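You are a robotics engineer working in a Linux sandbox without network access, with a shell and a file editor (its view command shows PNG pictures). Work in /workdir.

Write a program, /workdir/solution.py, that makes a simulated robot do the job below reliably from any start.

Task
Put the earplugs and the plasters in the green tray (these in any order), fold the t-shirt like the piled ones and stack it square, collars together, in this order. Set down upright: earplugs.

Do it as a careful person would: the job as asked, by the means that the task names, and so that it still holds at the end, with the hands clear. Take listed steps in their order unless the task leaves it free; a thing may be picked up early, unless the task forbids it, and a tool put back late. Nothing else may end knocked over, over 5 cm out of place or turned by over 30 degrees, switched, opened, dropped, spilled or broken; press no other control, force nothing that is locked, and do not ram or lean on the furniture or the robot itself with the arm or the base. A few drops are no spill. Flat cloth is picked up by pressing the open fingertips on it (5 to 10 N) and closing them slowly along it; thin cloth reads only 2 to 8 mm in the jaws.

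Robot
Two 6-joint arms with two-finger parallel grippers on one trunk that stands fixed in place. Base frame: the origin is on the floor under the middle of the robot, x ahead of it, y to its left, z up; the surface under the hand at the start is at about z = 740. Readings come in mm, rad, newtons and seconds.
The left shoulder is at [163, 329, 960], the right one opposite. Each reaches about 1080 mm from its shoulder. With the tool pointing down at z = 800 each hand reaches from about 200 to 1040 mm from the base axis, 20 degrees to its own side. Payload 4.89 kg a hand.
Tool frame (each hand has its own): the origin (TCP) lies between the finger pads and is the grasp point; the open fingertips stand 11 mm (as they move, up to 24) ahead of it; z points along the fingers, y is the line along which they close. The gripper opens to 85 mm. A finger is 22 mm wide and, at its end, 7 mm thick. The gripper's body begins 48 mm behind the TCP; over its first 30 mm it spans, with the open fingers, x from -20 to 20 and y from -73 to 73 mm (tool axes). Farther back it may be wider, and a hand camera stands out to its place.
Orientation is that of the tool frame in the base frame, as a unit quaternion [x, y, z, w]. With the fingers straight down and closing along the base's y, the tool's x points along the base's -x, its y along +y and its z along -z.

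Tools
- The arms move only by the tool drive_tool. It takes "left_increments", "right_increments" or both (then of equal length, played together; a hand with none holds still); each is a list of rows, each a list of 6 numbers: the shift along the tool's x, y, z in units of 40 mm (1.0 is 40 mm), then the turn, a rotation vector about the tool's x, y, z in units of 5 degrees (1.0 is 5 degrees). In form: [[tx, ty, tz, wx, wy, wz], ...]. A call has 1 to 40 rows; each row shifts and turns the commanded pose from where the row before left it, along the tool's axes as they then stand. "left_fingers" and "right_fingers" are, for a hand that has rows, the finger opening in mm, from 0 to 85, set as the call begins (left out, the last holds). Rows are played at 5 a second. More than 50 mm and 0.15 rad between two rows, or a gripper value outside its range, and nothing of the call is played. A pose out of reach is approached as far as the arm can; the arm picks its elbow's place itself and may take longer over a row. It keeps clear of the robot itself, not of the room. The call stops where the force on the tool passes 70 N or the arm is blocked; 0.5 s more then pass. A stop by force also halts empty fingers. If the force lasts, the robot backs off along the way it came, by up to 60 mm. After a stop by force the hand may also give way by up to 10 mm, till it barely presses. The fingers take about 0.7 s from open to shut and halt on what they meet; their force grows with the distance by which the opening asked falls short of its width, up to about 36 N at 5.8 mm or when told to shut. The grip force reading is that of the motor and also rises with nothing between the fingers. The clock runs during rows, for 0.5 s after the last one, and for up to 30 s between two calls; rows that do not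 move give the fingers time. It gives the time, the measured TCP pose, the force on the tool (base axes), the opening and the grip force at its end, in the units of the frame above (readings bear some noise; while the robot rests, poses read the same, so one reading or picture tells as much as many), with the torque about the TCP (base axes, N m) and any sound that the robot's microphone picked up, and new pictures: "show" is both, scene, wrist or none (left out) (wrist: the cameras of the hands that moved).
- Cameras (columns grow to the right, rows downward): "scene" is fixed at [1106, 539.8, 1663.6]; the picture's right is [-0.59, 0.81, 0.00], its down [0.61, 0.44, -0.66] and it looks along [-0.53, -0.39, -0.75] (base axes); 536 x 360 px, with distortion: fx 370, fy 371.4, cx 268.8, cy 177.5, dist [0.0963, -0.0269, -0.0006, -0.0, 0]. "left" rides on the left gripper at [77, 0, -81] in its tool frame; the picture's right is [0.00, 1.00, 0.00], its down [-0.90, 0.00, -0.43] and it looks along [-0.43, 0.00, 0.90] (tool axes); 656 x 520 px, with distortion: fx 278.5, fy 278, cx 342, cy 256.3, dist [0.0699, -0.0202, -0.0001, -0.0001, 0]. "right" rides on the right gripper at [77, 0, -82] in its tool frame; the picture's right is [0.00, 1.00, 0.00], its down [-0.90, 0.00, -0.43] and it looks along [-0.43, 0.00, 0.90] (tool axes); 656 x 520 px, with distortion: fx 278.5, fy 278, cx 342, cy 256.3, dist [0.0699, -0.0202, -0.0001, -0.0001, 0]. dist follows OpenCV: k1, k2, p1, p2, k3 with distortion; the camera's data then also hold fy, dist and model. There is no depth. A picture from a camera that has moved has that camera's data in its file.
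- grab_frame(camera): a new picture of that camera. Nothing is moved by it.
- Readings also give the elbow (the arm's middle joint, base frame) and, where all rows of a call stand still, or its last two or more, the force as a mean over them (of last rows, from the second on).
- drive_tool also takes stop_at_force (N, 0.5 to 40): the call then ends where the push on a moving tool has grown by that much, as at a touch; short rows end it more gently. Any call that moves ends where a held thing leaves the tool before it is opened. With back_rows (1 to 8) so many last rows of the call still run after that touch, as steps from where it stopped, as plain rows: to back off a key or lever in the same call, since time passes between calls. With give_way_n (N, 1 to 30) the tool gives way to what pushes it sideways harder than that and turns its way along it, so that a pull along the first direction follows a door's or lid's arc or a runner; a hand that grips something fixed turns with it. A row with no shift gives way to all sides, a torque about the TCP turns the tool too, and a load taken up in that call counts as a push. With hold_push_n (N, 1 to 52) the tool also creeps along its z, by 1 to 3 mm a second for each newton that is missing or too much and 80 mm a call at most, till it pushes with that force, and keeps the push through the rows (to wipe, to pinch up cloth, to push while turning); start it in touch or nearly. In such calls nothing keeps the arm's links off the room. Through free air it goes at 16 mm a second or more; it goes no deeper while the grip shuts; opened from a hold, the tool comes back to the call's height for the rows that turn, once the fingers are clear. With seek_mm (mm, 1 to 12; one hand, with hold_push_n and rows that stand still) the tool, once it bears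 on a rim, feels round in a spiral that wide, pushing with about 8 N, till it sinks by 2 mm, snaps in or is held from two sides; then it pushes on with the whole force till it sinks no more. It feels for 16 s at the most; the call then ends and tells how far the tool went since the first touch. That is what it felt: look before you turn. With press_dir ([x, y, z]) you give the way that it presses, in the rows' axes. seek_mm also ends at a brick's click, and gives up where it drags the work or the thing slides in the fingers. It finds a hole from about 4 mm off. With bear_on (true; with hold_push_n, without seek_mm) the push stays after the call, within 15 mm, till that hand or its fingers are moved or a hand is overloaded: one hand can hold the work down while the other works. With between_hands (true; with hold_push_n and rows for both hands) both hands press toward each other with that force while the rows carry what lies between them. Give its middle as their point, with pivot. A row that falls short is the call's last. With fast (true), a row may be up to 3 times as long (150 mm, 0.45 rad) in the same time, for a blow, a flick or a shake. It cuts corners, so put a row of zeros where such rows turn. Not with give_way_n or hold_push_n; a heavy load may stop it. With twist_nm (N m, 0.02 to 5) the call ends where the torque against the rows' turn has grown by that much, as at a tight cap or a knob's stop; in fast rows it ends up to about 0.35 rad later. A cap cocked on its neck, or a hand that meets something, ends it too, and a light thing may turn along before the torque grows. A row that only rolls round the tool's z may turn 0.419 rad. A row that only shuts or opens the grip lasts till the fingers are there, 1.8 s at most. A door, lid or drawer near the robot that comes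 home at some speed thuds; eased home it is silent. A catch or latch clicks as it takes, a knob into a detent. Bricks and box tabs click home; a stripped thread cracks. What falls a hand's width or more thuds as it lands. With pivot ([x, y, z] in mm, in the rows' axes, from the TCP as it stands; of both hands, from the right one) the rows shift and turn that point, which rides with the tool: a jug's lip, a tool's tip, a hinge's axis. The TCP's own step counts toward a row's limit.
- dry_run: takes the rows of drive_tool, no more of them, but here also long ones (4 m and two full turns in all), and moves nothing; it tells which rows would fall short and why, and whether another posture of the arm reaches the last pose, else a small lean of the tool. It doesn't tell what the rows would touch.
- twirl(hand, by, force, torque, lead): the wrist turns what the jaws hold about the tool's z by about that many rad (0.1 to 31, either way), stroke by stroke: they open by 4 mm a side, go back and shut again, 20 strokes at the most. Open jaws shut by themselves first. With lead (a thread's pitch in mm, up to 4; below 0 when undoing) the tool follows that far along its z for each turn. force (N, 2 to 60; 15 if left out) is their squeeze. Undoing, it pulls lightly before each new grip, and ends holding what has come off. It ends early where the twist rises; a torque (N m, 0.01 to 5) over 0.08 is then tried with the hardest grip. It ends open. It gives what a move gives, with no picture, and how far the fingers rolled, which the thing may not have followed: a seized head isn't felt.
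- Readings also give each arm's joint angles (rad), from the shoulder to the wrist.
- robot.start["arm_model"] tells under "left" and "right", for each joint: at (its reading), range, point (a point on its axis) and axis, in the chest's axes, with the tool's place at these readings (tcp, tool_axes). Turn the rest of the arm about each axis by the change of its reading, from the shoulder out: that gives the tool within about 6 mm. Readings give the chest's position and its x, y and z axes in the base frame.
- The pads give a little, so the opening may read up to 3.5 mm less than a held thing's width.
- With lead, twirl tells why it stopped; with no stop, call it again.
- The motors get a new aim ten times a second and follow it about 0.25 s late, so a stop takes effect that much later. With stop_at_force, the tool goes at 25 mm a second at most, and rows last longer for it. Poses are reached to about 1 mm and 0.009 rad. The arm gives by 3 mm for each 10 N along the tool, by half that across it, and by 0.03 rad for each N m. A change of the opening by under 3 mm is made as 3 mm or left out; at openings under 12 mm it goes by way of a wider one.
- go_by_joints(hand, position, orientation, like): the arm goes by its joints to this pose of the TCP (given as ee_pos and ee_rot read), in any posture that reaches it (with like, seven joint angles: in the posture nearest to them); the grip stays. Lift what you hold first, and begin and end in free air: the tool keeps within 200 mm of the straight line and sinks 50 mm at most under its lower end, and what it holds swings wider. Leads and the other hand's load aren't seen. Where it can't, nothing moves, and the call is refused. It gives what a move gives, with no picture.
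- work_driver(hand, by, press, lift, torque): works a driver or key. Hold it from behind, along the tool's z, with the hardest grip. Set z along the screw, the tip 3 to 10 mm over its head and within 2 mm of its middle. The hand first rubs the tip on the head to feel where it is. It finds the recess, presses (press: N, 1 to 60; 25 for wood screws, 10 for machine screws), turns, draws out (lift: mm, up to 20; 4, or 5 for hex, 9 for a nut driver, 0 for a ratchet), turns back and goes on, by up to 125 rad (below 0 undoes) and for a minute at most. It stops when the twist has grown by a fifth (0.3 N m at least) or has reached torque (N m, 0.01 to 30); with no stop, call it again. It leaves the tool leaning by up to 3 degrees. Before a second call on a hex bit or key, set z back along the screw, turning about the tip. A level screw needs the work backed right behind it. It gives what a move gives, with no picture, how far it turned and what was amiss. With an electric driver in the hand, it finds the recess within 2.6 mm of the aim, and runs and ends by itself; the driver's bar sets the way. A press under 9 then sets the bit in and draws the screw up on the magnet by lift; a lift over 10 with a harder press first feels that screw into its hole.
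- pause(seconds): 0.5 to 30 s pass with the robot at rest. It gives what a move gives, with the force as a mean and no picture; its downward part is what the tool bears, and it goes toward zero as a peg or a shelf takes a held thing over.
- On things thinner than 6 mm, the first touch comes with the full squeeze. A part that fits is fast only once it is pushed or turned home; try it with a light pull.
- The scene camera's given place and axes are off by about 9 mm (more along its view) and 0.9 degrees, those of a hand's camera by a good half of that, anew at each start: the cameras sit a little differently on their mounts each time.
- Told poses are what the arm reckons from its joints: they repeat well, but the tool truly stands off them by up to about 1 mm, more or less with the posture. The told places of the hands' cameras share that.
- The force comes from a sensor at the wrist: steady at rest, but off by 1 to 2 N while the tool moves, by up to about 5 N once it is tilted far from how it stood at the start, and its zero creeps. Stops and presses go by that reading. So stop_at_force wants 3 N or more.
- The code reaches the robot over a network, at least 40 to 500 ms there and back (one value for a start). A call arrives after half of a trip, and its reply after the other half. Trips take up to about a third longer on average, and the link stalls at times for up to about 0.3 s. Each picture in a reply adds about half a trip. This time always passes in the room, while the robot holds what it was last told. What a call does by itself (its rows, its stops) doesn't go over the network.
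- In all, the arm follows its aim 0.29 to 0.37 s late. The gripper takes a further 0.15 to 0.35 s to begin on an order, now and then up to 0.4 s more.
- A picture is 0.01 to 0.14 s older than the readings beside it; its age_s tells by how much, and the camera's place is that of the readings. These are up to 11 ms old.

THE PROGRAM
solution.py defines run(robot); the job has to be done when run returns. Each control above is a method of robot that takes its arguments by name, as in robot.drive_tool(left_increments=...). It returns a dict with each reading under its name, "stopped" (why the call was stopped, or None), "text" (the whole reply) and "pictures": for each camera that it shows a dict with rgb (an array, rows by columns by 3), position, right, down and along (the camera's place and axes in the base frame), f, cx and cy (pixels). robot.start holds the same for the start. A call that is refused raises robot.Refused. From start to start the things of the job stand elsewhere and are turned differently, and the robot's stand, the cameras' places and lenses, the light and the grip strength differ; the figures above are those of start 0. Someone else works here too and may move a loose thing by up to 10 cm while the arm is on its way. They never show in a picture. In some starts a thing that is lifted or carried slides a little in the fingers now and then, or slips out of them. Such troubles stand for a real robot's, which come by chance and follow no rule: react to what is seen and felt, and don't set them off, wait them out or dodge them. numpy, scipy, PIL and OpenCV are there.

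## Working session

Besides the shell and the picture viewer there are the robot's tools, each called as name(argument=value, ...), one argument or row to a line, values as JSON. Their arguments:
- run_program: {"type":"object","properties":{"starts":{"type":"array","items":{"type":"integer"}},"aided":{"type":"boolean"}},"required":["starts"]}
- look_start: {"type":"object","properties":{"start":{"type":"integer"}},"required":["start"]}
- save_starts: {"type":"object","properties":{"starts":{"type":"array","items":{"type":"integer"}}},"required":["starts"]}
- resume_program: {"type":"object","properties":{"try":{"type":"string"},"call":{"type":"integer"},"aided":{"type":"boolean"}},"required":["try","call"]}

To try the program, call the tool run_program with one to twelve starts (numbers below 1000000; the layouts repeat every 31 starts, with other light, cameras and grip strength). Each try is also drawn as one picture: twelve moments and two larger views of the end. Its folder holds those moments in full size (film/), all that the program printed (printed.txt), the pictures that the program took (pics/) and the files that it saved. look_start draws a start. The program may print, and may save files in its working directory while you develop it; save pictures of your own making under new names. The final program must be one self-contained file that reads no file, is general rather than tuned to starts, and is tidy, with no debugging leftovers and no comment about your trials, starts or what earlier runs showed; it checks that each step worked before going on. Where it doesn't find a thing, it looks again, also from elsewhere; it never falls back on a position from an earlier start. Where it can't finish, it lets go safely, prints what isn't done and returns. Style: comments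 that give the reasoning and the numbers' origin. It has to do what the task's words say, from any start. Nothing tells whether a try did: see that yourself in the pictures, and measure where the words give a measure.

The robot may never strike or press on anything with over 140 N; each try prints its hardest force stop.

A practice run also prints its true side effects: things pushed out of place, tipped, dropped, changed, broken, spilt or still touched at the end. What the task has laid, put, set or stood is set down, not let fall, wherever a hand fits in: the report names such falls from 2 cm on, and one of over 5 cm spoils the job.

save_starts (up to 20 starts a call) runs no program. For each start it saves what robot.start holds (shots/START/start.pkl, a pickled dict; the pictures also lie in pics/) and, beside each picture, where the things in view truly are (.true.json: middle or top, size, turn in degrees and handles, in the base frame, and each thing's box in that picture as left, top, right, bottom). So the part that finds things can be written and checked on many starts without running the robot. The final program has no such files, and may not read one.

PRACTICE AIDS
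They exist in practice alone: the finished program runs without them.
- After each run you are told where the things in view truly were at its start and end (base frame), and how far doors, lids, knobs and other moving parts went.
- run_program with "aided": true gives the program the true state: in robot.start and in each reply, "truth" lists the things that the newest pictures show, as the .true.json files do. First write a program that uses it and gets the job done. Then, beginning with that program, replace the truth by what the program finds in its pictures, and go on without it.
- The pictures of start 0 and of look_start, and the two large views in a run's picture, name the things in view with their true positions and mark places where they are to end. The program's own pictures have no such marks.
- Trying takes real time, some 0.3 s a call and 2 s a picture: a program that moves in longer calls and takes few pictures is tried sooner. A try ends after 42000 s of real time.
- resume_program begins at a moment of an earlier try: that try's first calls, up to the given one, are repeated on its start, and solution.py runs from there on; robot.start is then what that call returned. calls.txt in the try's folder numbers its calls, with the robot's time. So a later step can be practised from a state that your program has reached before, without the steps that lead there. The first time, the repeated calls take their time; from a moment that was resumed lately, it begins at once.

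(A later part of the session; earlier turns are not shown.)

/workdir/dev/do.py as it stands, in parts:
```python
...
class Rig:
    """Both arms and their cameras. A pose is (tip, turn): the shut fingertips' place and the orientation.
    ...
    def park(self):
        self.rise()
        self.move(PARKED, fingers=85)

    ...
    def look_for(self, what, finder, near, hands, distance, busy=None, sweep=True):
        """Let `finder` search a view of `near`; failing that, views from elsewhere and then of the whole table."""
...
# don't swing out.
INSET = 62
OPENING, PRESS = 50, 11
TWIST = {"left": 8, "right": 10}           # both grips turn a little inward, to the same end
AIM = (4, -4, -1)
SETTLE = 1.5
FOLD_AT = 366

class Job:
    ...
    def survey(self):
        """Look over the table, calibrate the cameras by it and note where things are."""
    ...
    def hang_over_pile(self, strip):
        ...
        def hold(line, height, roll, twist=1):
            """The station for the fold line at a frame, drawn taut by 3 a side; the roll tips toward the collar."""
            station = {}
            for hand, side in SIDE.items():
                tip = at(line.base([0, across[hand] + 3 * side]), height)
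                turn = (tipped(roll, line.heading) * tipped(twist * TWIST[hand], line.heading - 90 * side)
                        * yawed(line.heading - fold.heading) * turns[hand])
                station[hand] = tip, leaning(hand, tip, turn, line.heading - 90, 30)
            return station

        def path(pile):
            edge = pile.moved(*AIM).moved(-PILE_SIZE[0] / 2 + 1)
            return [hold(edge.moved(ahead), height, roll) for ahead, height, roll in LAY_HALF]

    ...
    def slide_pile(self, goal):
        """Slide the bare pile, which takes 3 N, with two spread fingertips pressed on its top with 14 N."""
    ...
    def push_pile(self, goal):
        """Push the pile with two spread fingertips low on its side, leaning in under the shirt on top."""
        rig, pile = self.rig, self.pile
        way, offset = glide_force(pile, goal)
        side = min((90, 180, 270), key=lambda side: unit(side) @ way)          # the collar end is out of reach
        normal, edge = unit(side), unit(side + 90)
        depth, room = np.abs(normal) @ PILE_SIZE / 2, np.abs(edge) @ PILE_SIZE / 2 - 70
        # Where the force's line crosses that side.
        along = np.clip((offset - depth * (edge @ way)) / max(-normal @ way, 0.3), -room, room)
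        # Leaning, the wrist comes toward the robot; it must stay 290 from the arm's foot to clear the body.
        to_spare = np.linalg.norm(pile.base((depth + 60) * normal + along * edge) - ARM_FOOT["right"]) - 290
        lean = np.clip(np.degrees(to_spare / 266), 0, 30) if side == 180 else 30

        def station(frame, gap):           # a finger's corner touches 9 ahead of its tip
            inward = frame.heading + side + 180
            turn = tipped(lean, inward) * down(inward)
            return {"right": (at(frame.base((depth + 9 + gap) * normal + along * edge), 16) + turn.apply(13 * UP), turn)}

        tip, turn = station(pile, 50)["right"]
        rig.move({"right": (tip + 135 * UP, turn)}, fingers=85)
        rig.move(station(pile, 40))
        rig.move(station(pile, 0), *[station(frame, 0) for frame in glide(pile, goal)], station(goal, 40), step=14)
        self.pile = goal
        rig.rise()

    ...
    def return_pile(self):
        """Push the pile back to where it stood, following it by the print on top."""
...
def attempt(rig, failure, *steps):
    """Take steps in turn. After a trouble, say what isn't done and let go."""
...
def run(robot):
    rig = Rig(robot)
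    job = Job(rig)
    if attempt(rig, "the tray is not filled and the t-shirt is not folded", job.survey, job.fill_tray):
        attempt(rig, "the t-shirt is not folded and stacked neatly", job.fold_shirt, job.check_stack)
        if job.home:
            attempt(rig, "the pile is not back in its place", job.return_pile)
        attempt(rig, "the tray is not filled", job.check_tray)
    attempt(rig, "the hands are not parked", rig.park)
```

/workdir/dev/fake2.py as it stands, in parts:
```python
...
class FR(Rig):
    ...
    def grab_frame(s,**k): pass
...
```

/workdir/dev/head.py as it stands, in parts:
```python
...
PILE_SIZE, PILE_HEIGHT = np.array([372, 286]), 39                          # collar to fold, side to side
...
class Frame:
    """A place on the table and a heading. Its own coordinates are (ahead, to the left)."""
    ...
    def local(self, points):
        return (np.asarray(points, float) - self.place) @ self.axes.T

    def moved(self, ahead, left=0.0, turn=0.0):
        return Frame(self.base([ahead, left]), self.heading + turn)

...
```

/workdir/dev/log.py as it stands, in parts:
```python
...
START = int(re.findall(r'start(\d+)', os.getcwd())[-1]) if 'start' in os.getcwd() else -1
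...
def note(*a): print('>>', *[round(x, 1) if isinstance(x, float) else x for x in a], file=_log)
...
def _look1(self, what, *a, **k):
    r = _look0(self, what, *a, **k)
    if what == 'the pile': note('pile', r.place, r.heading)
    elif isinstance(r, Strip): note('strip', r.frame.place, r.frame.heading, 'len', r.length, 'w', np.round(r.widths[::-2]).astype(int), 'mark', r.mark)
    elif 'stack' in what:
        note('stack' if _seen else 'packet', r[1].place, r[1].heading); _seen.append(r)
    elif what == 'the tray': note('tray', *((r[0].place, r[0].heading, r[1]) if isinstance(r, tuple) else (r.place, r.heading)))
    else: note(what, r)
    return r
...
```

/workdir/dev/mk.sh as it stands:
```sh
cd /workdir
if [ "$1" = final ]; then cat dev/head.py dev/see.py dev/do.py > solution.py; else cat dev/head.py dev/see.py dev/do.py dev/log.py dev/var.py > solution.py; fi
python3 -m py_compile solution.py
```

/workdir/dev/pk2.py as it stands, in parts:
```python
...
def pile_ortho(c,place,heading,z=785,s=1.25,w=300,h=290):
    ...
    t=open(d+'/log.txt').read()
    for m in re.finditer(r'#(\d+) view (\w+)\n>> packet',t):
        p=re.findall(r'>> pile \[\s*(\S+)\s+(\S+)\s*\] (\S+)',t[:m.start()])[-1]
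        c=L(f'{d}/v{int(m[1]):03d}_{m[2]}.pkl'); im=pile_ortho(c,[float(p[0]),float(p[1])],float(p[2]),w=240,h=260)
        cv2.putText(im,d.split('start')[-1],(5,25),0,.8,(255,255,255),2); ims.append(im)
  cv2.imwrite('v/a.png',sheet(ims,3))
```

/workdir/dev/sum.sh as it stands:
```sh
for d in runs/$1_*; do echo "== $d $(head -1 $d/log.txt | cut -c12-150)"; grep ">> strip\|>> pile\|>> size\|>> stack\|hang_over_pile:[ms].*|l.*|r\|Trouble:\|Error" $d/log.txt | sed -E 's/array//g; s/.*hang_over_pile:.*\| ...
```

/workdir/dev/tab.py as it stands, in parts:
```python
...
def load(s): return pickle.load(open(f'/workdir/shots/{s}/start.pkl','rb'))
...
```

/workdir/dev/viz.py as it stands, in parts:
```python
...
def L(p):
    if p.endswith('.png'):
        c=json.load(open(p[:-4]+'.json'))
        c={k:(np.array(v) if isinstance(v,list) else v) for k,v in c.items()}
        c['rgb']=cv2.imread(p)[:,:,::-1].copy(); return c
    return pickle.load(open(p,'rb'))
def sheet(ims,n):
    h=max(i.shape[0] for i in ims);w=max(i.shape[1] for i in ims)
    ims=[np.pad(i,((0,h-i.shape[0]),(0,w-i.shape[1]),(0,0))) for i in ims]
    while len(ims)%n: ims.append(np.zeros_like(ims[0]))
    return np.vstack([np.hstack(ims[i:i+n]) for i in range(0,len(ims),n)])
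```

```bash
cd /workdir; bash dev/sum.sh 023; python3 dev/pk2.py 023
```

```text
== runs/023_start147 {}
pile [ 769.5 -610.5] -4.2;strip [863.5 464.1] 83.4 len 684.5 w [259 257 258 259 258 261] mark [-168.1 2.1];pile [ 671.7 -460. ] 35.1;w50.1w50.4;w50.1w50.4;w4.0w7.5;w6.4w6.4;size [376.1 283.9] over [ 1.7 -4.1] [2.5 2. ] print [ 17.5 -10.4] -3.6;stack [ 692.2 -458.5] 31.6;stack [ 778.8 -612.8] -8.6;
== runs/023_start148 {'INSET': 68}
pile [ 806. -623.] -10.6;strip [868.6 461.6] 82.7 len 688.1 w [261 257 259 262 262 260] mark [-172.1 5.4];pile [ 671.1 -453.7] 31.0;w50.2w50.2;w50.2w50.2;w6.8w8.4;w6.1w6.8;size [373.2 290.2] over [-4.6 6.8] [ 5.8 -2.7] print [9.6 1.2] 0.9;stack [ 679. -447.7] 31.9;stack [ 800. -618.3] -13.6;
== runs/023_start149 {}
pile [ 709.3 -695.7] 3.6;strip [824. 498.5] 82.7 len 683.2 w [265 264 262 258 257 259] mark [-168.3 4.2];pile [ 673. -427.8] 18.4;pile [ 666.5 -416.4] 26.6;w50.3w50.0;w50.3w50.0;w6.5w7.1;w6.0w6.0;size [377.4 289.8] over [ 0.7 -2.9] [4.7 6.7] print [ 13.7 -10. ] -0.3;stack [ 682.8 -419.1] 26.2;stack [ 724.4 -695.5] 2.3;
== runs/023_start150 {'INSET': 68}
pile [ 706. -518.8] 0.0;strip [805.2 502.4] 83.1 len 685.9 w [260 262 261 262 258 260] mark [-167.7 3.3];pile [ 668.7 -415.1] 24.9;w50.5w50.5;w50.5w50.5;w7.5w7.2;w6.4w6.4;size [371. 282.5] over [-5.2 -3.6] [4.1 0.1] print [16.2 -7.8] -4.3;stack [ 686.8 -415.8] 20.6;stack [ 716.2 -518.8] -5.5;
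== runs/023_start152 {}
pile [ 754.4 -478.4] 10.0;strip [807.7 500.3] 82.6 len 687.5 w [258 261 261 261 255 257] mark [-170.4 6.9];pile [ 670.3 -419.2] 24.3;w49.9w50.5;w49.9w50.5;w7.8w8.4;w6.5w5.9;size [375.8 301.2] over [3.1 9.4] [0.7 5.8] print [12.3 -0.8] -3.4;stack [ 681.9 -414.9] 20.9;stack [ 752. -475.6] 4.3;
== runs/023_start157 {}
pile [ 624. -567.6] -3.4;strip [758.7 506.9] 83.6 len 685.7 w [259 263 260 260 256 259] mark [-168.9 2.4];pile [ 667.6 -423. ] 23.4;w50.3w50.0;w50.3w50.3;w5.5w8.1;w5.2w6.3;size [373.8 291.5] over [-1.5 0.3] [3.3 5.3] print [12. -7.9] -2.8;stack [ 681.6 -425.5] 20.5;stack [ 659.9 -577.8] 2.3;
```

View /workdir/v/a.png

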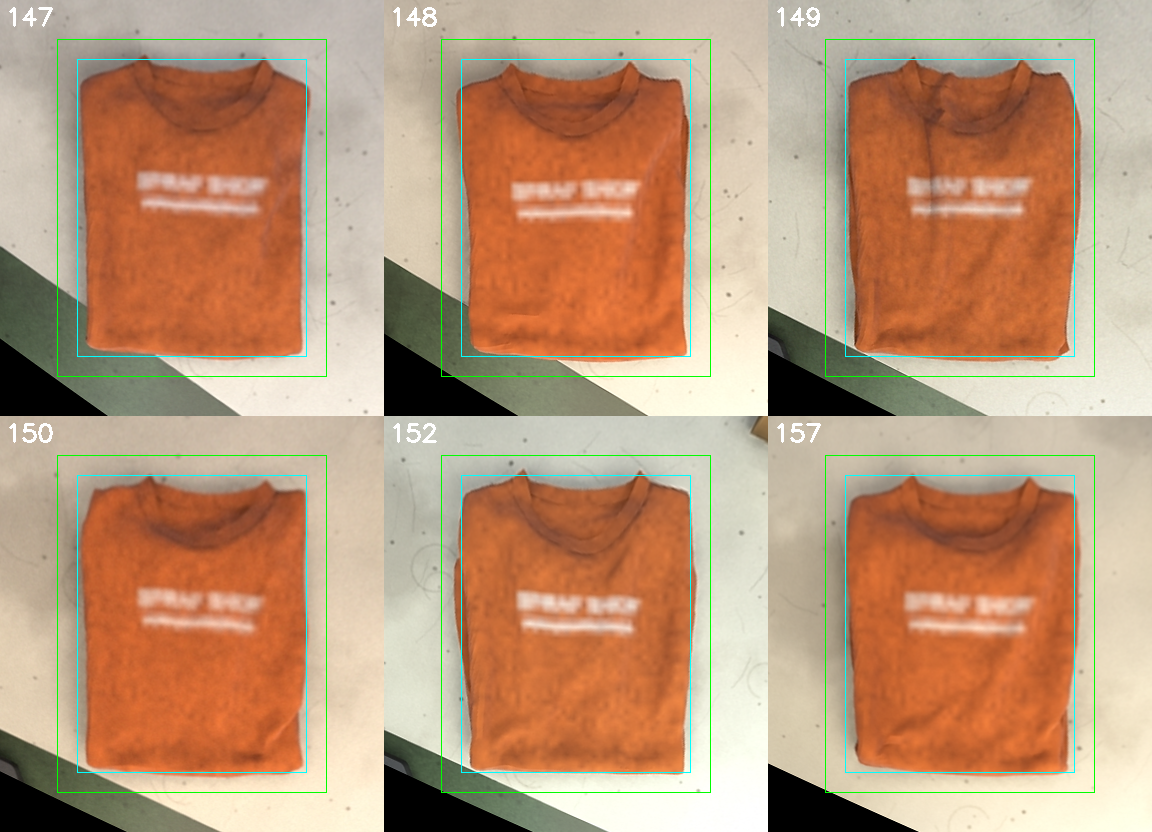

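```bash
cd /workdir; ls runs/023_start149 runs/023_start149/film | head -60; sed -n '/>> strip/,$p' runs/023_start149/log.txt | cut -c1-170
```

```text
runs/023_start149:
calls.txt
film
film.png
log.txt
pics
printed.txt
solution.py
v002_left.pkl
v003_right.pkl
v005_left.pkl
v006_right.pkl
v008_left.pkl
v009_right.pkl
v011_left.pkl
v018_left.pkl
v020_left.pkl
v022_right.pkl
v024_left.pkl
v029_right.pkl
v035_right.pkl
v040_left.pkl
v046_left.pkl
v048_right.pkl
v059_right.pkl
v061_left.pkl
v069_right.pkl
v076_right.pkl
v088_right.pkl
v090_right.pkl
v096_right.pkl
v098_right.pkl
v100_left.pkl

runs/023_start149/film:
00_0s.png
01_17s.png
02_39s.png
03_49s.png
04_66s.png
05_81s.png
06_105s.png
07_123s.png
08_149s.png
09_173s.png
10_210s.png
11_222s.png
>> strip [824.  498.5] 82.7 len 683.2 w [265 264 262 258 257 259] mark [-168.3    4.2]
#62 t132 r1560 slide_pile:move |l [479,559,1071] F[0,0,-1] w85.2 |r [758,-700,876] F[0,0,0] w85.2  
#63 t134 r1568 slide_pile:move |r [760,-696,772] F[0,0,0] w85.2  
#64 t135 r1573 slide_pile:stay |r [761,-696,764] F[-2,0,6] w85.7  
#65 t141 r1619 slide_pile:wipe |r [714,-402,762] F[2,-8,14] w86.4  
#66 t142 r1627 slide_pile:rise |r [712,-398,842] F[0,0,0] w85.2 stopped in row 3 (right hand): the held thing left the tool; the commanded pose is now the [('stopped in r
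#67 t143 r1633 slide_pile:rise |r [711,-398,890] F[0,0,0] w85.2  
#68 t145 r1641 look:move |l [480,560,1070] F[0,0,0] w85.2 |r [622,-419,1200] F[0,0,0] w85.2  
#69 view right
>> pile [ 673.  -427.8] 18.4
#70 t148 r1653 slide_pile:move |l [480,561,1070] F[0,0,0] w85.2 |r [767,-374,876] F[0,0,0] w85.2  
#71 t149 r1658 slide_pile:move |r [770,-376,773] F[0,0,0] w85.2  
#72 t150 r1664 slide_pile:stay |r [769,-376,764] F[-1,-1,7] w85.7  
#73 t152 r1677 slide_pile:wipe |r [757,-353,762] F[3,-5,12] w86.0  
#74 t153 r1686 slide_pile:rise |r [755,-351,884] F[0,0,0] w85.2  
#75 t156 r1697 look:move |l [480,559,1070] F[0,0,-1] w85.2 |r [622,-417,1201] F[0,0,0] w84.8  
#76 view right
>> pile [ 666.5 -416.4] 26.6
#77 t162 r1721 hang_over_pile:move |r [828,107,873] F[0,0,0] w84.8  
#78 t164 r1733 hang_over_pile:move |l [654,262,875] F[0,0,0] w85.2  
#79 t166 r1752 hang_over_pile:move |l [715,143,756] F[-1,0,0] w50.3 |r [849,127,753] F[0,-1,0] w50.0  
#80 t168 r1792 hang_over_pile:stay |l [719,143,751] F[0,0,0] w50.3 |r [851,126,745] F[-1,-1,2] w50.0  
#81 t174 r2274 hang_over_pile:stay |l [725,142,750] F[-1,0,12] w6.5 |r [854,126,747] F[-2,-2,12] w7.1  
#82 t181 r2845 hang_over_pile:move |l [793,-287,1151] F[-1,-1,-2] w6.0 |r [851,-416,1150] F[0,1,-1] w6.0  
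#84 t188 r3249 fold_shirt:move |l [487,-430,800] F[1,-1,2] w6.0 |r [547,-557,798] F[0,1,2] w6.5  
#85 t191 r3348 fold_shirt:stay |l [486,-430,798] F[-1,0,-1] w35.2 |r [548,-557,797] F[0,-1,0] w35.2  
#86 t192 r3387 look:rise |l [448,-375,861] F[-2,0,-2] w35.2 |r [528,-555,888] F[0,0,0] w35.2  
#87 t197 r3403 look:move |l [480,559,1073] F[0,0,-1] w85.2 |r [621,-415,1179] F[0,0,0] w85.2  
#88 view right
>> packet [ 683.2 -419.3] 26.3
>> size [377.4 289.8] over [ 0.7 -2.9] [4.7 6.7] print [ 13.7 -10. ] -0.3
#89 t198 r3410 look:move |l [480,560,1069] F[0,0,0] w85.2 |r [621,-416,1180] F[0,0,0] w85.2  
#90 view right
>> stack [ 682.8 -419.1] 26.2
#91 t201 r3421 push_pile:move |r [623,-218,882] F[1,-2,1] w85.2  
#92 t203 r3426 push_pile:move |r [626,-229,744] F[0,-2,0] w85.2  
#93 t210 r3617 push_pile:move |r [746,-508,745] F[1,-2,0] w85.2  
#94 t211 r3622 push_pile:rise |r [741,-435,870] F[1,-1,0] w85.2  
#95 t214 r3632 look:move |l [480,560,1070] F[0,-1,0] w85.2 |r [662,-695,1181] F[0,0,0] w85.2  
#96 view right
#97 t216 r3637 look:move |l [480,560,1070] F[0,0,-1] w85.2 |r [680,-685,1249] F[0,0,0] w85.2  
#98 view right
>> stack [ 724.4 -695.5] 2.3
#99 t219 r3649 look:move |l [502,212,1001] F[0,0,0] w85.2 |r [481,-560,1069] F[0,0,0] w85.2  
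#100 view left
>> tray [547.9 210.7] 90.0 {'earplugs': array([548.3, 245.6]), 'plasters': array([546.9, 176. ])}
#101 t222 r3657 park:move |l [481,560,1071] F[0,-1,0] w85.2 |r [481,-560,1070] F[0,0,0] w85.2  
```

View /workdir/runs/023_start149/film.png

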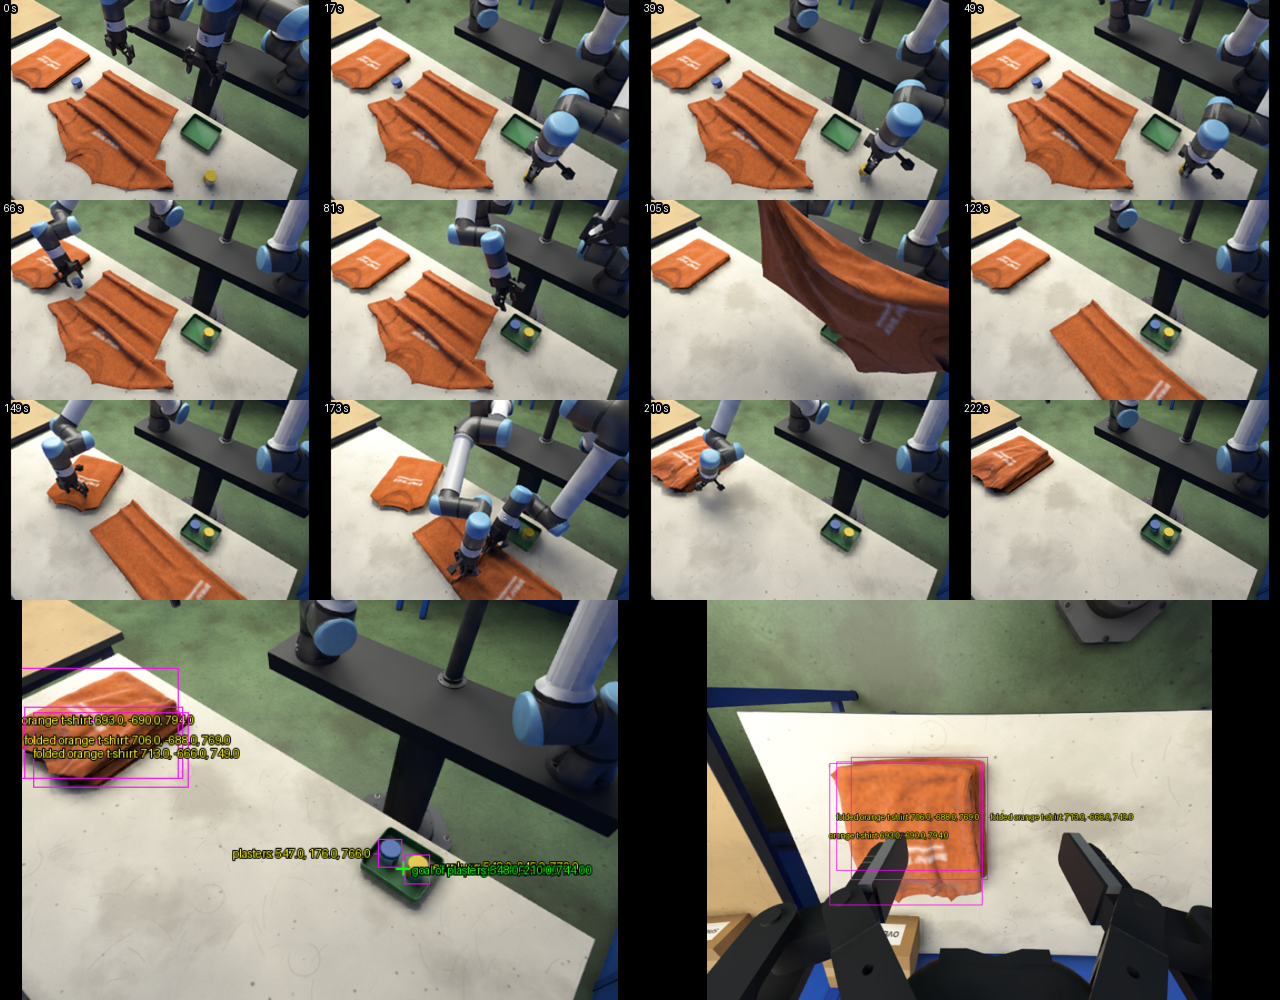

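```bash
cd /workdir; cat > dev/pk3.py <<'E'
import sys,glob,re; sys.path.insert(0,'dev')
from viz import *
from pk2 import pile_ortho
ims=[]
for d in sorted(sum((glob.glob('runs/'+a+'*') for a in sys.argv[1:]),[])):
    t=open(d+'/log.txt').read()
    m=list(re.finditer(r'#(\d+) view (\w+)\n>> (?:stack|packet) \[\s*(\S+)\s+(\S+)\s*\] (\S+)',t))[-1]
    c=L(f'{d}/v{int(m[1]):03d}_{m[2]}.pkl'); h=float(m[5]); p=np.array([float(m[3]),float(m[4])])-(12 if '021' not in d else -3)*np.array([np.cos(np.radians(h)),np.sin(np.radians(h))])
    im=pile_ortho(c,p,h,w=220,h=240,s=1.4); cv2.putText(im,d.split('start')[-1],(5,25),0,.8,(255,255,255),2); ims.append(im)
cv2.imwrite('v/a.png',sheet(ims,4))
E
python3 dev/pk3.py 021_start112 021_start114 023; python3 - <<'E'
import sys,glob,pickle; sys.path.insert(0,'dev')
for f in sorted(glob.glob('/workdir/runs/023_start149/v*.pkl')):
    c=pickle.load(open(f,'rb'))
    x=[(t['centre'],t['yaw']) for t in c['truth'] if 'folded' in t['name']]
    if x: print(f[-14:],x)
c=pickle.load(open('/workdir/runs/023_start149/v098_right.pkl','rb')); print([t for t in c['truth'] if t['name']=='orange t-shirt'])
E
```

```text
/v002_left.pkl [([705.0, -695.0, 769.0], -85.0)]
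v003_right.pkl [([705.0, -695.0, 769.0], -85.0)]
/v011_left.pkl [([705.0, -695.0, 769.0], -85.0), ([710.0, -698.0, 749.0], -88.0)]
/v018_left.pkl [([705.0, -695.0, 769.0], -85.0), ([710.0, -698.0, 749.0], -88.0)]
/v020_left.pkl [([705.0, -695.0, 769.0], -85.0), ([710.0, -698.0, 749.0], -88.0)]
v022_right.pkl [([705.0, -695.0, 769.0], -85.0), ([710.0, -698.0, 749.0], -88.0)]
/v024_left.pkl [([705.0, -695.0, 769.0], -85.0), ([710.0, -698.0, 749.0], -88.0)]
v035_right.pkl [([705.0, -695.0, 769.0], -85.0), ([710.0, -698.0, 749.0], -88.0)]
/v040_left.pkl [([705.0, -695.0, 769.0], -85.0), ([710.0, -698.0, 749.0], -88.0)]
/v046_left.pkl [([705.0, -695.0, 769.0], -85.0), ([710.0, -698.0, 749.0], -88.0)]
/v061_left.pkl [([705.0, -695.0, 769.0], -85.0), ([710.0, -698.0, 749.0], -88.0)]
v088_right.pkl [([662.0, -419.0, 769.0], -64.0)]
v090_right.pkl [([662.0, -419.0, 769.0], -64.0)]
v096_right.pkl [([706.0, -688.0, 769.0], -88.0)]
/v100_left.pkl [([706.0, -688.0, 769.0], -88.0), ([713.0, -666.0, 749.0], -89.0)]
[{'name': 'orange t-shirt', 'centre': [693.0, -690.0, 794.0], 'corners': [[872.0, -809.0, 791.0], [857.0, -541.0, 786.0], [537.0, -567.0, 811.0], [542.0, -828.0, 798.0]], 'top_z': 821.0, 'own_corners': [[823.0, -618.0, 787.0], [788.0, -726.0, 786.0], [784.0, -679.0, 788.0], [799.0, -687.0, 804.0]], 'lies_open': 0.29, 'neck': [875.0, -686.0, 781.0]}]
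```

View /workdir/v/a.png

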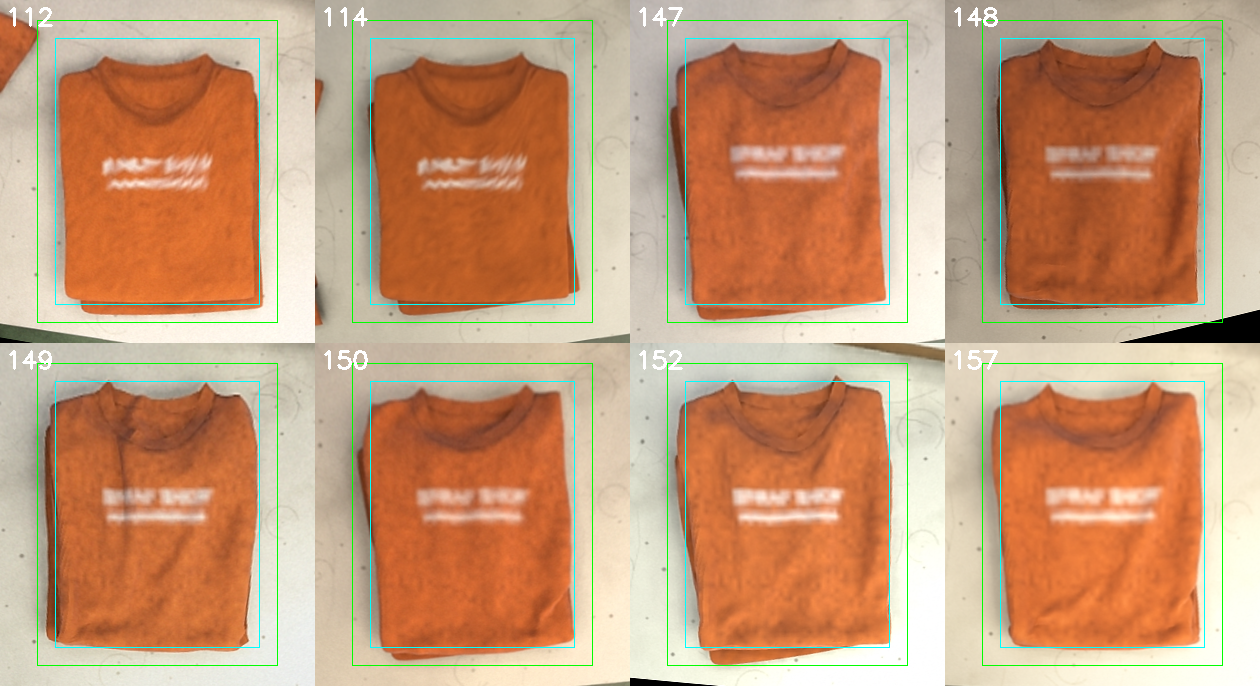

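```bash
cd /workdir; python3 - <<'E'
import sys,glob,pickle
for d in sorted(glob.glob('/workdir/runs/023_*')+glob.glob('/workdir/runs/022_start142')):
    for f in sorted(glob.glob(d+'/v*.pkl'))[::-1]:
        x=[t for t in pickle.load(open(f,'rb'))['truth'] if t['name']=='orange t-shirt']
        if x: print(d[-3:],x[0]['top_z'],x[0]['lies_open'],[c[2] for c in x[0]['corners']]); break
E
cat > dev/ed.py <<'E'
def edit(f,*pairs):
    s=open(f).read()
    for a,b in pairs:
        assert s.count(a)==1,(s.count(a),a)
        s=s.replace(a,b)
    open(f,'w').write(s)
E
python3 - <<'E'
import sys; sys.path.insert(0,'dev')
from ed import edit
edit('dev/do.py',
('''        """Push the pile with two spread fingertips low on its side, leaning in under the shirt on top."""
''','''        """Push the pile with two spread fingertips. They lean in under the others to meet the lowest shirt, which
        is 20 thick, as a push on an upper one would leave it behind."""
'''),
('''        lean = np.clip(np.degrees(to_spare / 266), 0, 30) if side == 180 else 30

        def station(frame, gap):           # a finger's corner touches 9 ahead of its tip
''','''        lean = np.clip(np.degrees(to_spare / 266), 0, 24) if side == 180 else 24

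        def station(frame, gap):           # a finger's corners: one touches 10 ahead, one clears the table by 4
'''),
('(depth + 9 + gap) * normal + along * edge), 16)','(depth + 10 + gap) * normal + along * edge), 8.5)'),
('AIM = (4, -4, -1)\n',''),
('edge = pile.moved(*AIM).moved(-PILE_SIZE[0] / 2 + 1)','edge = pile.moved(5 - PILE_SIZE[0] / 2, -2)            # the fold settles 5 back and 2 to the left'),
('''        attempt(rig, "the t-shirt is not folded and stacked neatly", job.fold_shirt, job.check_stack)
        if job.home:
            attempt(rig, "the pile is not back in its place", job.return_pile)
''','''        stacked = attempt(rig, "the t-shirt is not folded and stacked", job.fold_shirt)
        if job.home:
            attempt(rig, "the pile is not back in its place", job.return_pile)
        if stacked:
            attempt(rig, "the stack is not neat", job.check_stack)
'''))
edit('dev/log.py',("note('stack' if _seen else 'packet', r[1].place, r[1].heading); _seen.append(r)","note('stack' if _seen else 'packet', r[1].place, r[1].heading); _seen.append(r)"))
E
cat > dev/var.py <<'E'
def _run0(robot):
    rig = Rig(robot); job = Job(rig)
    job.survey()
    job.pile = job.home = rig.look_for("the pile", find_pile, job.pile_near, ["right"], 460)
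    # a slide away from the open shirt, then back with pushes from several sides
    goal = Frame((665, job.home.place[1] - (70 if START % 2 else 25)), 28)
    job.slide_pile(goal)
    job.pile = rig.look_for("the pile", find_pile, job.pile.place, ["right"], 460)
    if START % 2: job.home = Frame(job.home.place + [0, -160], job.home.heading)
    job.return_pile(); note('home error', job.home.local(job.pile.place), job.pile.heading - job.home.heading)
    rig.park()
    for c in ('scene', 'right'): print([(t['centre'], t['yaw']) for t in robot.grab_frame(camera=c)['truth'] if 'folded' in t['name']])
E
bash dev/mk.sh
```

```text
142 824.0 0.28 [780.0, 806.0, 798.0, 781.0]
147 817.0 0.29 [781.0, 794.0, 796.0, 782.0]
148 820.0 0.28 [782.0, 800.0, 805.0, 794.0]
149 821.0 0.29 [791.0, 786.0, 811.0, 798.0]
150 817.0 0.28 [796.0, 794.0, 805.0, 801.0]
152 815.0 0.29 [795.0, 795.0, 792.0, 804.0]
157 823.0 0.28 [793.0, 787.0, 797.0, 796.0]
```

run_program(
  starts=[110,111,114,128,141,144],
  aided=true,
)

```text
start 110: the program ran to its end; ended at 62 s after 35 calls; force stops 0; side effects: none; picture: runs/024_start110/film.png
truly, at the start (base frame, mm): earplugs middle [760.0, 483.0, 766.0], turned -32.0 degrees; green tray top [548.0, 410.0, 744.0], turned -90.0 degrees; plasters middle [726.0, -245.0, 762.0], turned -84.0 degrees; orange t-shirt middle [757.0, 71.0, 750.0], its own corners (two of the hem, then the upper outer ends) [[500.0, 256.0, 742.0], [524.0, -218.0, 750.0], [897.0, -243.0, 743.0], [821.0, 438.0, 766.0]], the middle of its top edge [985.0, 114.0, 742.0], 70% lying open; green tray middle [548.0, 410.0, 755.0], turned -90.0 degrees; folded orange t-shirt middle [678.0, -469.0, 769.0], turned -84.0 degrees; folded orange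 t-shirt middle [683.0, -470.0, 749.0], turned -86.0 degrees
truly, at the end (base frame, mm): earplugs middle [760.0, 483.0, 766.0], turned -32.0 degrees; green tray top [548.0, 410.0, 744.0], turned -90.0 degrees; plasters middle [726.0, -245.0, 762.0], turned -84.0 degrees; orange t-shirt middle [757.0, 71.0, 750.0], its own corners (two of the hem, then the upper outer ends) [[500.0, 256.0, 742.0], [524.0, -218.0, 750.0], [897.0, -243.0, 743.0], [821.0, 438.0, 766.0]], the middle of its top edge [985.0, 114.0, 742.0], 70% lying open; green tray middle [548.0, 410.0, 755.0], turned -90.0 degrees; folded orange t-shirt middle [680.0, -453.0, 769.0], turned -79.0 degrees; folded orange t-shirt middle [684.0, -453.0, 749.0], turned -82.0 degrees
[([680.0, -453.0, 769.0], -79.0), ([684.0, -453.0, 749.0], -82.0)]
[([680.0, -453.0, 769.0], -79.0), ([684.0, -453.0, 749.0], -82.0)]

start 111: the program ran to its end; ended at 55 s after 29 calls; force stops 0; side effects: wj pile was pushed out of place; picture: runs/024_start111/film.png
truly, at the start (base frame, mm): earplugs middle [676.0, 514.0, 766.0], turned 172.0 degrees; green tray top [548.0, 410.0, 744.0], turned -90.0 degrees; plasters middle [680.0, -244.0, 762.0], turned -90.0 degrees; orange t-shirt middle [757.0, 71.0, 750.0], its own corners (two of the hem, then the upper outer ends) [[500.0, 256.0, 742.0], [524.0, -218.0, 750.0], [897.0, -243.0, 743.0], [821.0, 438.0, 766.0]], the middle of its top edge [985.0, 114.0, 742.0], 70% lying open; green tray middle [548.0, 410.0, 755.0], turned -90.0 degrees
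truly, at the end (base frame, mm): earplugs middle [676.0, 514.0, 766.0], turned 172.0 degrees; green tray top [548.0, 410.0, 744.0], turned -90.0 degrees; plasters middle [680.0, -244.0, 762.0], turned -90.0 degrees; orange t-shirt middle [757.0, 71.0, 750.0], its own corners (two of the hem, then the upper outer ends) [[500.0, 256.0, 742.0], [524.0, -218.0, 750.0], [897.0, -243.0, 743.0], [821.0, 438.0, 766.0]], the middle of its top edge [985.0, 114.0, 742.0], 70% lying open; green tray middle [548.0, 410.0, 755.0], turned -90.0 degrees; folded orange t-shirt middle [696.0, -627.0, 769.0], turned -91.0 degrees; folded orange t-shirt middle [703.0, -627.0, 749.0], turned -91.0 degrees
[([696.0, -627.0, 769.0], -91.0), ([703.0, -627.0, 749.0], -91.0)]
[([696.0, -627.0, 769.0], -91.0), ([703.0, -627.0, 749.0], -91.0)]

start 114: the program ran to its end; ended at 77 s after 41 calls; force stops 0; side effects: none; picture: runs/024_start114/film.png
truly, at the start (base frame, mm): earplugs middle [643.0, 449.0, 766.0], turned -155.0 degrees; green tray top [498.0, 360.0, 744.0], turned -90.0 degrees; plasters middle [662.0, -286.0, 762.0], turned -94.0 degrees; orange t-shirt middle [707.0, 21.0, 750.0], its own corners (two of the hem, then the upper outer ends) [[450.0, 206.0, 742.0], [474.0, -268.0, 750.0], [847.0, -293.0, 743.0], [771.0, 388.0, 766.0]], the middle of its top edge [935.0, 64.0, 742.0], 70% lying open; green tray middle [498.0, 360.0, 755.0], turned -90.0 degrees
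truly, at the end (base frame, mm): earplugs middle [643.0, 449.0, 766.0], turned -155.0 degrees; green tray top [498.0, 360.0, 744.0], turned -90.0 degrees; plasters middle [662.0, -286.0, 762.0], turned -94.0 degrees; orange t-shirt middle [707.0, 21.0, 750.0], its own corners (two of the hem, then the upper outer ends) [[450.0, 206.0, 742.0], [474.0, -268.0, 750.0], [847.0, -293.0, 743.0], [771.0, 388.0, 766.0]], the middle of its top edge [935.0, 64.0, 742.0], 70% lying open; folded orange t-shirt middle [652.0, -517.0, 769.0], turned -97.0 degrees; folded orange t-shirt middle [655.0, -527.0, 749.0], turned -98.0 degrees; green tray middle [498.0, 360.0, 755.0], turned -90.0 degrees
[([652.0, -517.0, 769.0], -97.0), ([655.0, -527.0, 749.0], -98.0)]
[([652.0, -517.0, 769.0], -97.0), ([655.0, -527.0, 749.0], -98.0)]

start 128: the program ran to its end; ended at 71 s after 41 calls; force stops 0; side effects: none; picture: runs/024_start128/film.png
truly, at the start (base frame, mm): earplugs middle [723.0, 398.0, 766.0], turned -102.0 degrees; green tray top [548.0, 410.0, 744.0], turned -90.0 degrees; plasters middle [672.0, -244.0, 762.0], turned -67.0 degrees; orange t-shirt middle [757.0, 71.0, 750.0], its own corners (two of the hem, then the upper outer ends) [[500.0, 256.0, 742.0], [524.0, -218.0, 750.0], [897.0, -243.0, 743.0], [821.0, 438.0, 766.0]], the middle of its top edge [985.0, 114.0, 742.0], 70% lying open; green tray middle [548.0, 410.0, 755.0], turned -90.0 degrees
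truly, at the end (base frame, mm): earplugs middle [723.0, 398.0, 766.0], turned -102.0 degrees; green tray top [548.0, 410.0, 744.0], turned -90.0 degrees; plasters middle [699.0, -240.0, 762.0], turned -80.0 degrees; orange t-shirt middle [757.0, 71.0, 750.0], its own corners (two of the hem, then the upper outer ends) [[500.0, 256.0, 742.0], [524.0, -218.0, 750.0], [897.0, -243.0, 743.0], [821.0, 438.0, 766.0]], the middle of its top edge [985.0, 114.0, 742.0], 70% lying open; folded orange t-shirt middle [655.0, -488.0, 769.0], turned -91.0 degrees; green tray middle [548.0, 410.0, 755.0], turned -90.0 degrees; folded orange t-shirt middle [660.0, -495.0, 749.0], turned -93.0 degrees
[([655.0, -488.0, 769.0], -91.0), ([660.0, -495.0, 749.0], -93.0)]
[([655.0, -488.0, 769.0], -91.0), ([660.0, -495.0, 749.0], -93.0)]

start 141: the program ran to its end; ended at 48 s after 29 calls; force stops 0; side effects: wj pile was pushed out of place; picture: runs/024_start141/film.png
truly, at the start (base frame, mm): earplugs middle [760.0, 483.0, 766.0], turned -32.0 degrees; green tray top [548.0, 410.0, 744.0], turned -90.0 degrees; plasters middle [726.0, -245.0, 762.0], turned -84.0 degrees; orange t-shirt middle [757.0, 71.0, 750.0], its own corners (two of the hem, then the upper outer ends) [[500.0, 256.0, 742.0], [524.0, -218.0, 750.0], [897.0, -243.0, 743.0], [821.0, 438.0, 766.0]], the middle of its top edge [985.0, 114.0, 742.0], 70% lying open; green tray middle [548.0, 410.0, 755.0], turned -90.0 degrees
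truly, at the end (base frame, mm): earplugs middle [760.0, 483.0, 766.0], turned -32.0 degrees; green tray top [548.0, 410.0, 744.0], turned -90.0 degrees; plasters middle [726.0, -245.0, 762.0], turned -84.0 degrees; orange t-shirt middle [757.0, 71.0, 750.0], its own corners (two of the hem, then the upper outer ends) [[500.0, 256.0, 742.0], [524.0, -218.0, 750.0], [897.0, -243.0, 743.0], [821.0, 438.0, 766.0]], the middle of its top edge [985.0, 114.0, 742.0], 70% lying open; folded orange t-shirt middle [675.0, -618.0, 769.0], turned -85.0 degrees; green tray middle [548.0, 410.0, 755.0], turned -90.0 degrees; folded orange t-shirt middle [680.0, -611.0, 749.0], turned -86.0 degrees
[([675.0, -618.0, 769.0], -85.0), ([680.0, -611.0, 749.0], -86.0)]
[([675.0, -618.0, 769.0], -85.0), ([680.0, -611.0, 749.0], -86.0)]

start 144: the program ran to its end; ended at 50 s after 29 calls; force stops 0; side effects: none; picture: runs/024_start144/film.png
truly, at the start (base frame, mm): earplugs middle [745.0, 254.0, 766.0], turned -95.0 degrees; green tray top [598.0, 260.0, 744.0], turned -90.0 degrees; plasters middle [672.0, -421.0, 762.0], turned -100.0 degrees; orange t-shirt middle [807.0, -79.0, 750.0], its own corners (two of the hem, then the upper outer ends) [[550.0, 106.0, 742.0], [574.0, -367.0, 750.0], [947.0, -393.0, 743.0], [871.0, 289.0, 766.0]], the middle of its top edge [1035.0, -36.0, 742.0], 70% lying open; green tray middle [598.0, 260.0, 755.0], turned -90.0 degrees
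truly, at the end (base frame, mm): earplugs middle [745.0, 254.0, 766.0], turned -95.0 degrees; green tray top [598.0, 260.0, 744.0], turned -90.0 degrees; plasters middle [672.0, -421.0, 762.0], turned -100.0 degrees; orange t-shirt middle [807.0, -79.0, 750.0], its own corners (two of the hem, then the upper outer ends) [[550.0, 106.0, 742.0], [574.0, -367.0, 750.0], [947.0, -393.0, 743.0], [871.0, 289.0, 766.0]], the middle of its top edge [1035.0, -36.0, 742.0], 70% lying open; folded orange t-shirt middle [732.0, -628.0, 769.0], turned -87.0 degrees; folded orange t-shirt middle [733.0, -632.0, 749.0], turned -89.0 degrees
[([732.0, -628.0, 769.0], -87.0), ([733.0, -632.0, 749.0], -89.0)]
[([732.0, -628.0, 769.0], -87.0), ([733.0, -632.0, 749.0], -89.0)]
```

```bash
cd /workdir; for d in runs/024_*; do echo "== $d"; grep ">> pile\|>> stack\|>> home\|Trouble\|reach" $d/log.txt | cut -c1-150 | tr '\n' ';'; echo; grep "push_pile:move" $d/log.txt | awk '{printf "%s%s ", $6, $7}'; echo; done; sed -i "s/'021' not in d/'021' not in d and '024' not in d/" dev/pk3.py; python3 dev/pk3.py 024
```

```text
== runs/024_start110
>> pile [ 681.5 -469. ] 6.6;>> pile [ 666.6 -491.5] 24.2;>> stack [ 649.6 -457.8] 13.5;>> stack [ 679.9 -453.3] 10.8;>> home error [ 3.7 14.8] 5.1;
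[664,-709,872]F[1,1,-1] [662,-699,737]F[1,1,-1] [608,-659,736]F[1,0,-1] [398,-448,871]F[1,0,-1] [409,-446,735]F[1,0,0] [442,-423,736]F[1,-1,0] 
== runs/024_start111
>> pile [ 705.2 -476.7] 0.0;>> pile [ 666.2 -540.3] 25.2;>> stack [ 695.2 -629.4] -1.7;>> home error [-6.8  5.1] -0.8;
[647,-330,872]F[1,0,0] [653,-340,737]F[1,0,0] [778,-449,737]F[1,0,0] 
== runs/024_start114
>> pile [ 663.1 -527.9] -11.9;>> pile [ 667.  -552.8] 26.2;>> stack [ 646.4 -516.4] 13.8;>> stack [ 637.6 -482.8] 4.4;>> stack [ 652.1 -518. ] -8.0;>> home error [-9.2  6. ] 5.6;
[675,-769,871]F[0,0,2] [671,-759,736]F[-1,0,2] [609,-717,736]F[-1,0,1] [615,-730,872]F[0,0,2] [614,-723,737]F[0,0,2] [567,-674,736]F[0,0,1] [663,-281,873]F[1,1,-2] [663,-293,736]F[1,1,-2] [727,-346,736]F[1,2,-2] 
== runs/024_start128
>> pile [ 668.8 -496.4] 0.0;>> pile [ 665.4 -519.2] 26.6;>> stack [ 646.8 -487.6] 16.0;>> stack [ 637.2 -454.1] 6.5;>> stack [ 655.7 -489.3] -1.2;>> home error [-9.7  5.7] -0.3;
[673,-736,871]F[-1,0,1] [670,-728,738]F[0,0,1] [613,-688,736]F[-1,0,1] [621,-702,871]F[0,0,1] [621,-694,737]F[-1,0,1] [571,-646,736]F[-1,0,0] [601,-261,872]F[0,0,1] [602,-270,736]F[0,0,0] [653,-309,737]F[0,0,0] 
== runs/024_start141
>> pile [ 680.8 -469.3] 5.7;>> pile [ 665.3 -529. ] 24.4;>> stack [ 673.6 -619.3] 3.9;>> home error [-3.2  8.6] -1.8;
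[667,-312,872]F[0,0,-1] [669,-322,737]F[1,1,0] [751,-434,737]F[0,0,0] 
== runs/024_start144
>> pile [ 740.3 -631.4] 0.0;>> pile [ 660.6 -649.1] 21.0;>> stack [ 731.5 -627.4] 2.4;>> home error [-5.3  2.8] 3.5;
[410,-667,872]F[-1,0,-2] [419,-664,737]F[-1,0,-2] [510,-558,737]F[0,0,-2] 
```

View /workdir/v/a.png

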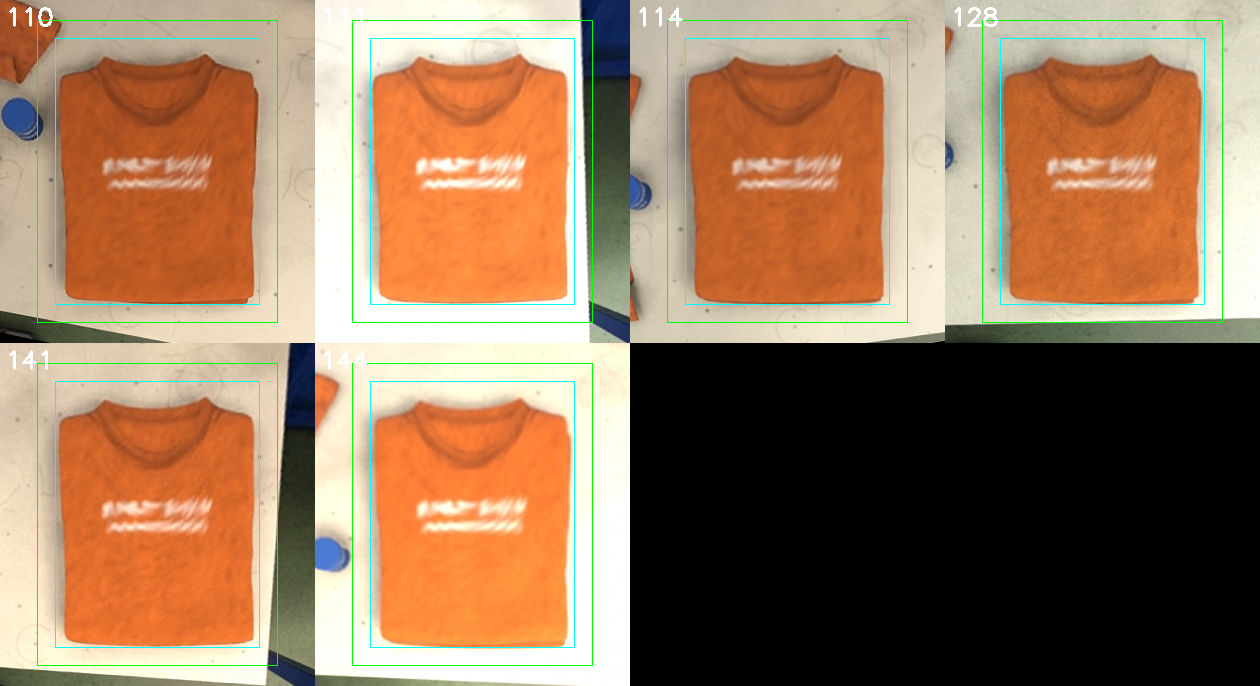

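```bash
cd /workdir; python3 - <<'E'
import sys; sys.path.insert(0,'dev')
from ed import edit
edit('dev/do.py',('across[hand] + 3 * side','across[hand] + TAUT * side'),('SETTLE = 1.5','SETTLE = 1.5\nTAUT = 3'),('INSET = 62','INSET = 66'))
E
cat > dev/var.py <<'E'
_B = dict(TWIST={"left": 3, "right": 4})
VARIANTS = {s: [dict(), _B, dict(_B, INSET=72), dict(TAUT=7)][i // 3] for i, s in enumerate(range(158, 170))}
E
cat > dev/top.py <<'E'
import sys,glob,pickle
for d in sorted(glob.glob('/workdir/runs/'+sys.argv[1]+'_*')):
    for f in sorted(glob.glob(d+'/v*.pkl'))[::-1]:
        x=[t for t in pickle.load(open(f,'rb'))['truth'] or [] if t['name']=='orange t-shirt']
        if x: print(d[-3:],x[0]['top_z'],x[0]['lies_open'],end='; '); break
print()
E
sed -i 's/sheet(ims,3)/sheet(ims,3 if len(ims)<7 else 4)/; s/w=240,h=260/w=205,h=235,s=1.25/' dev/pk2.py; bash dev/mk.sh
```

```text
(no output)
```

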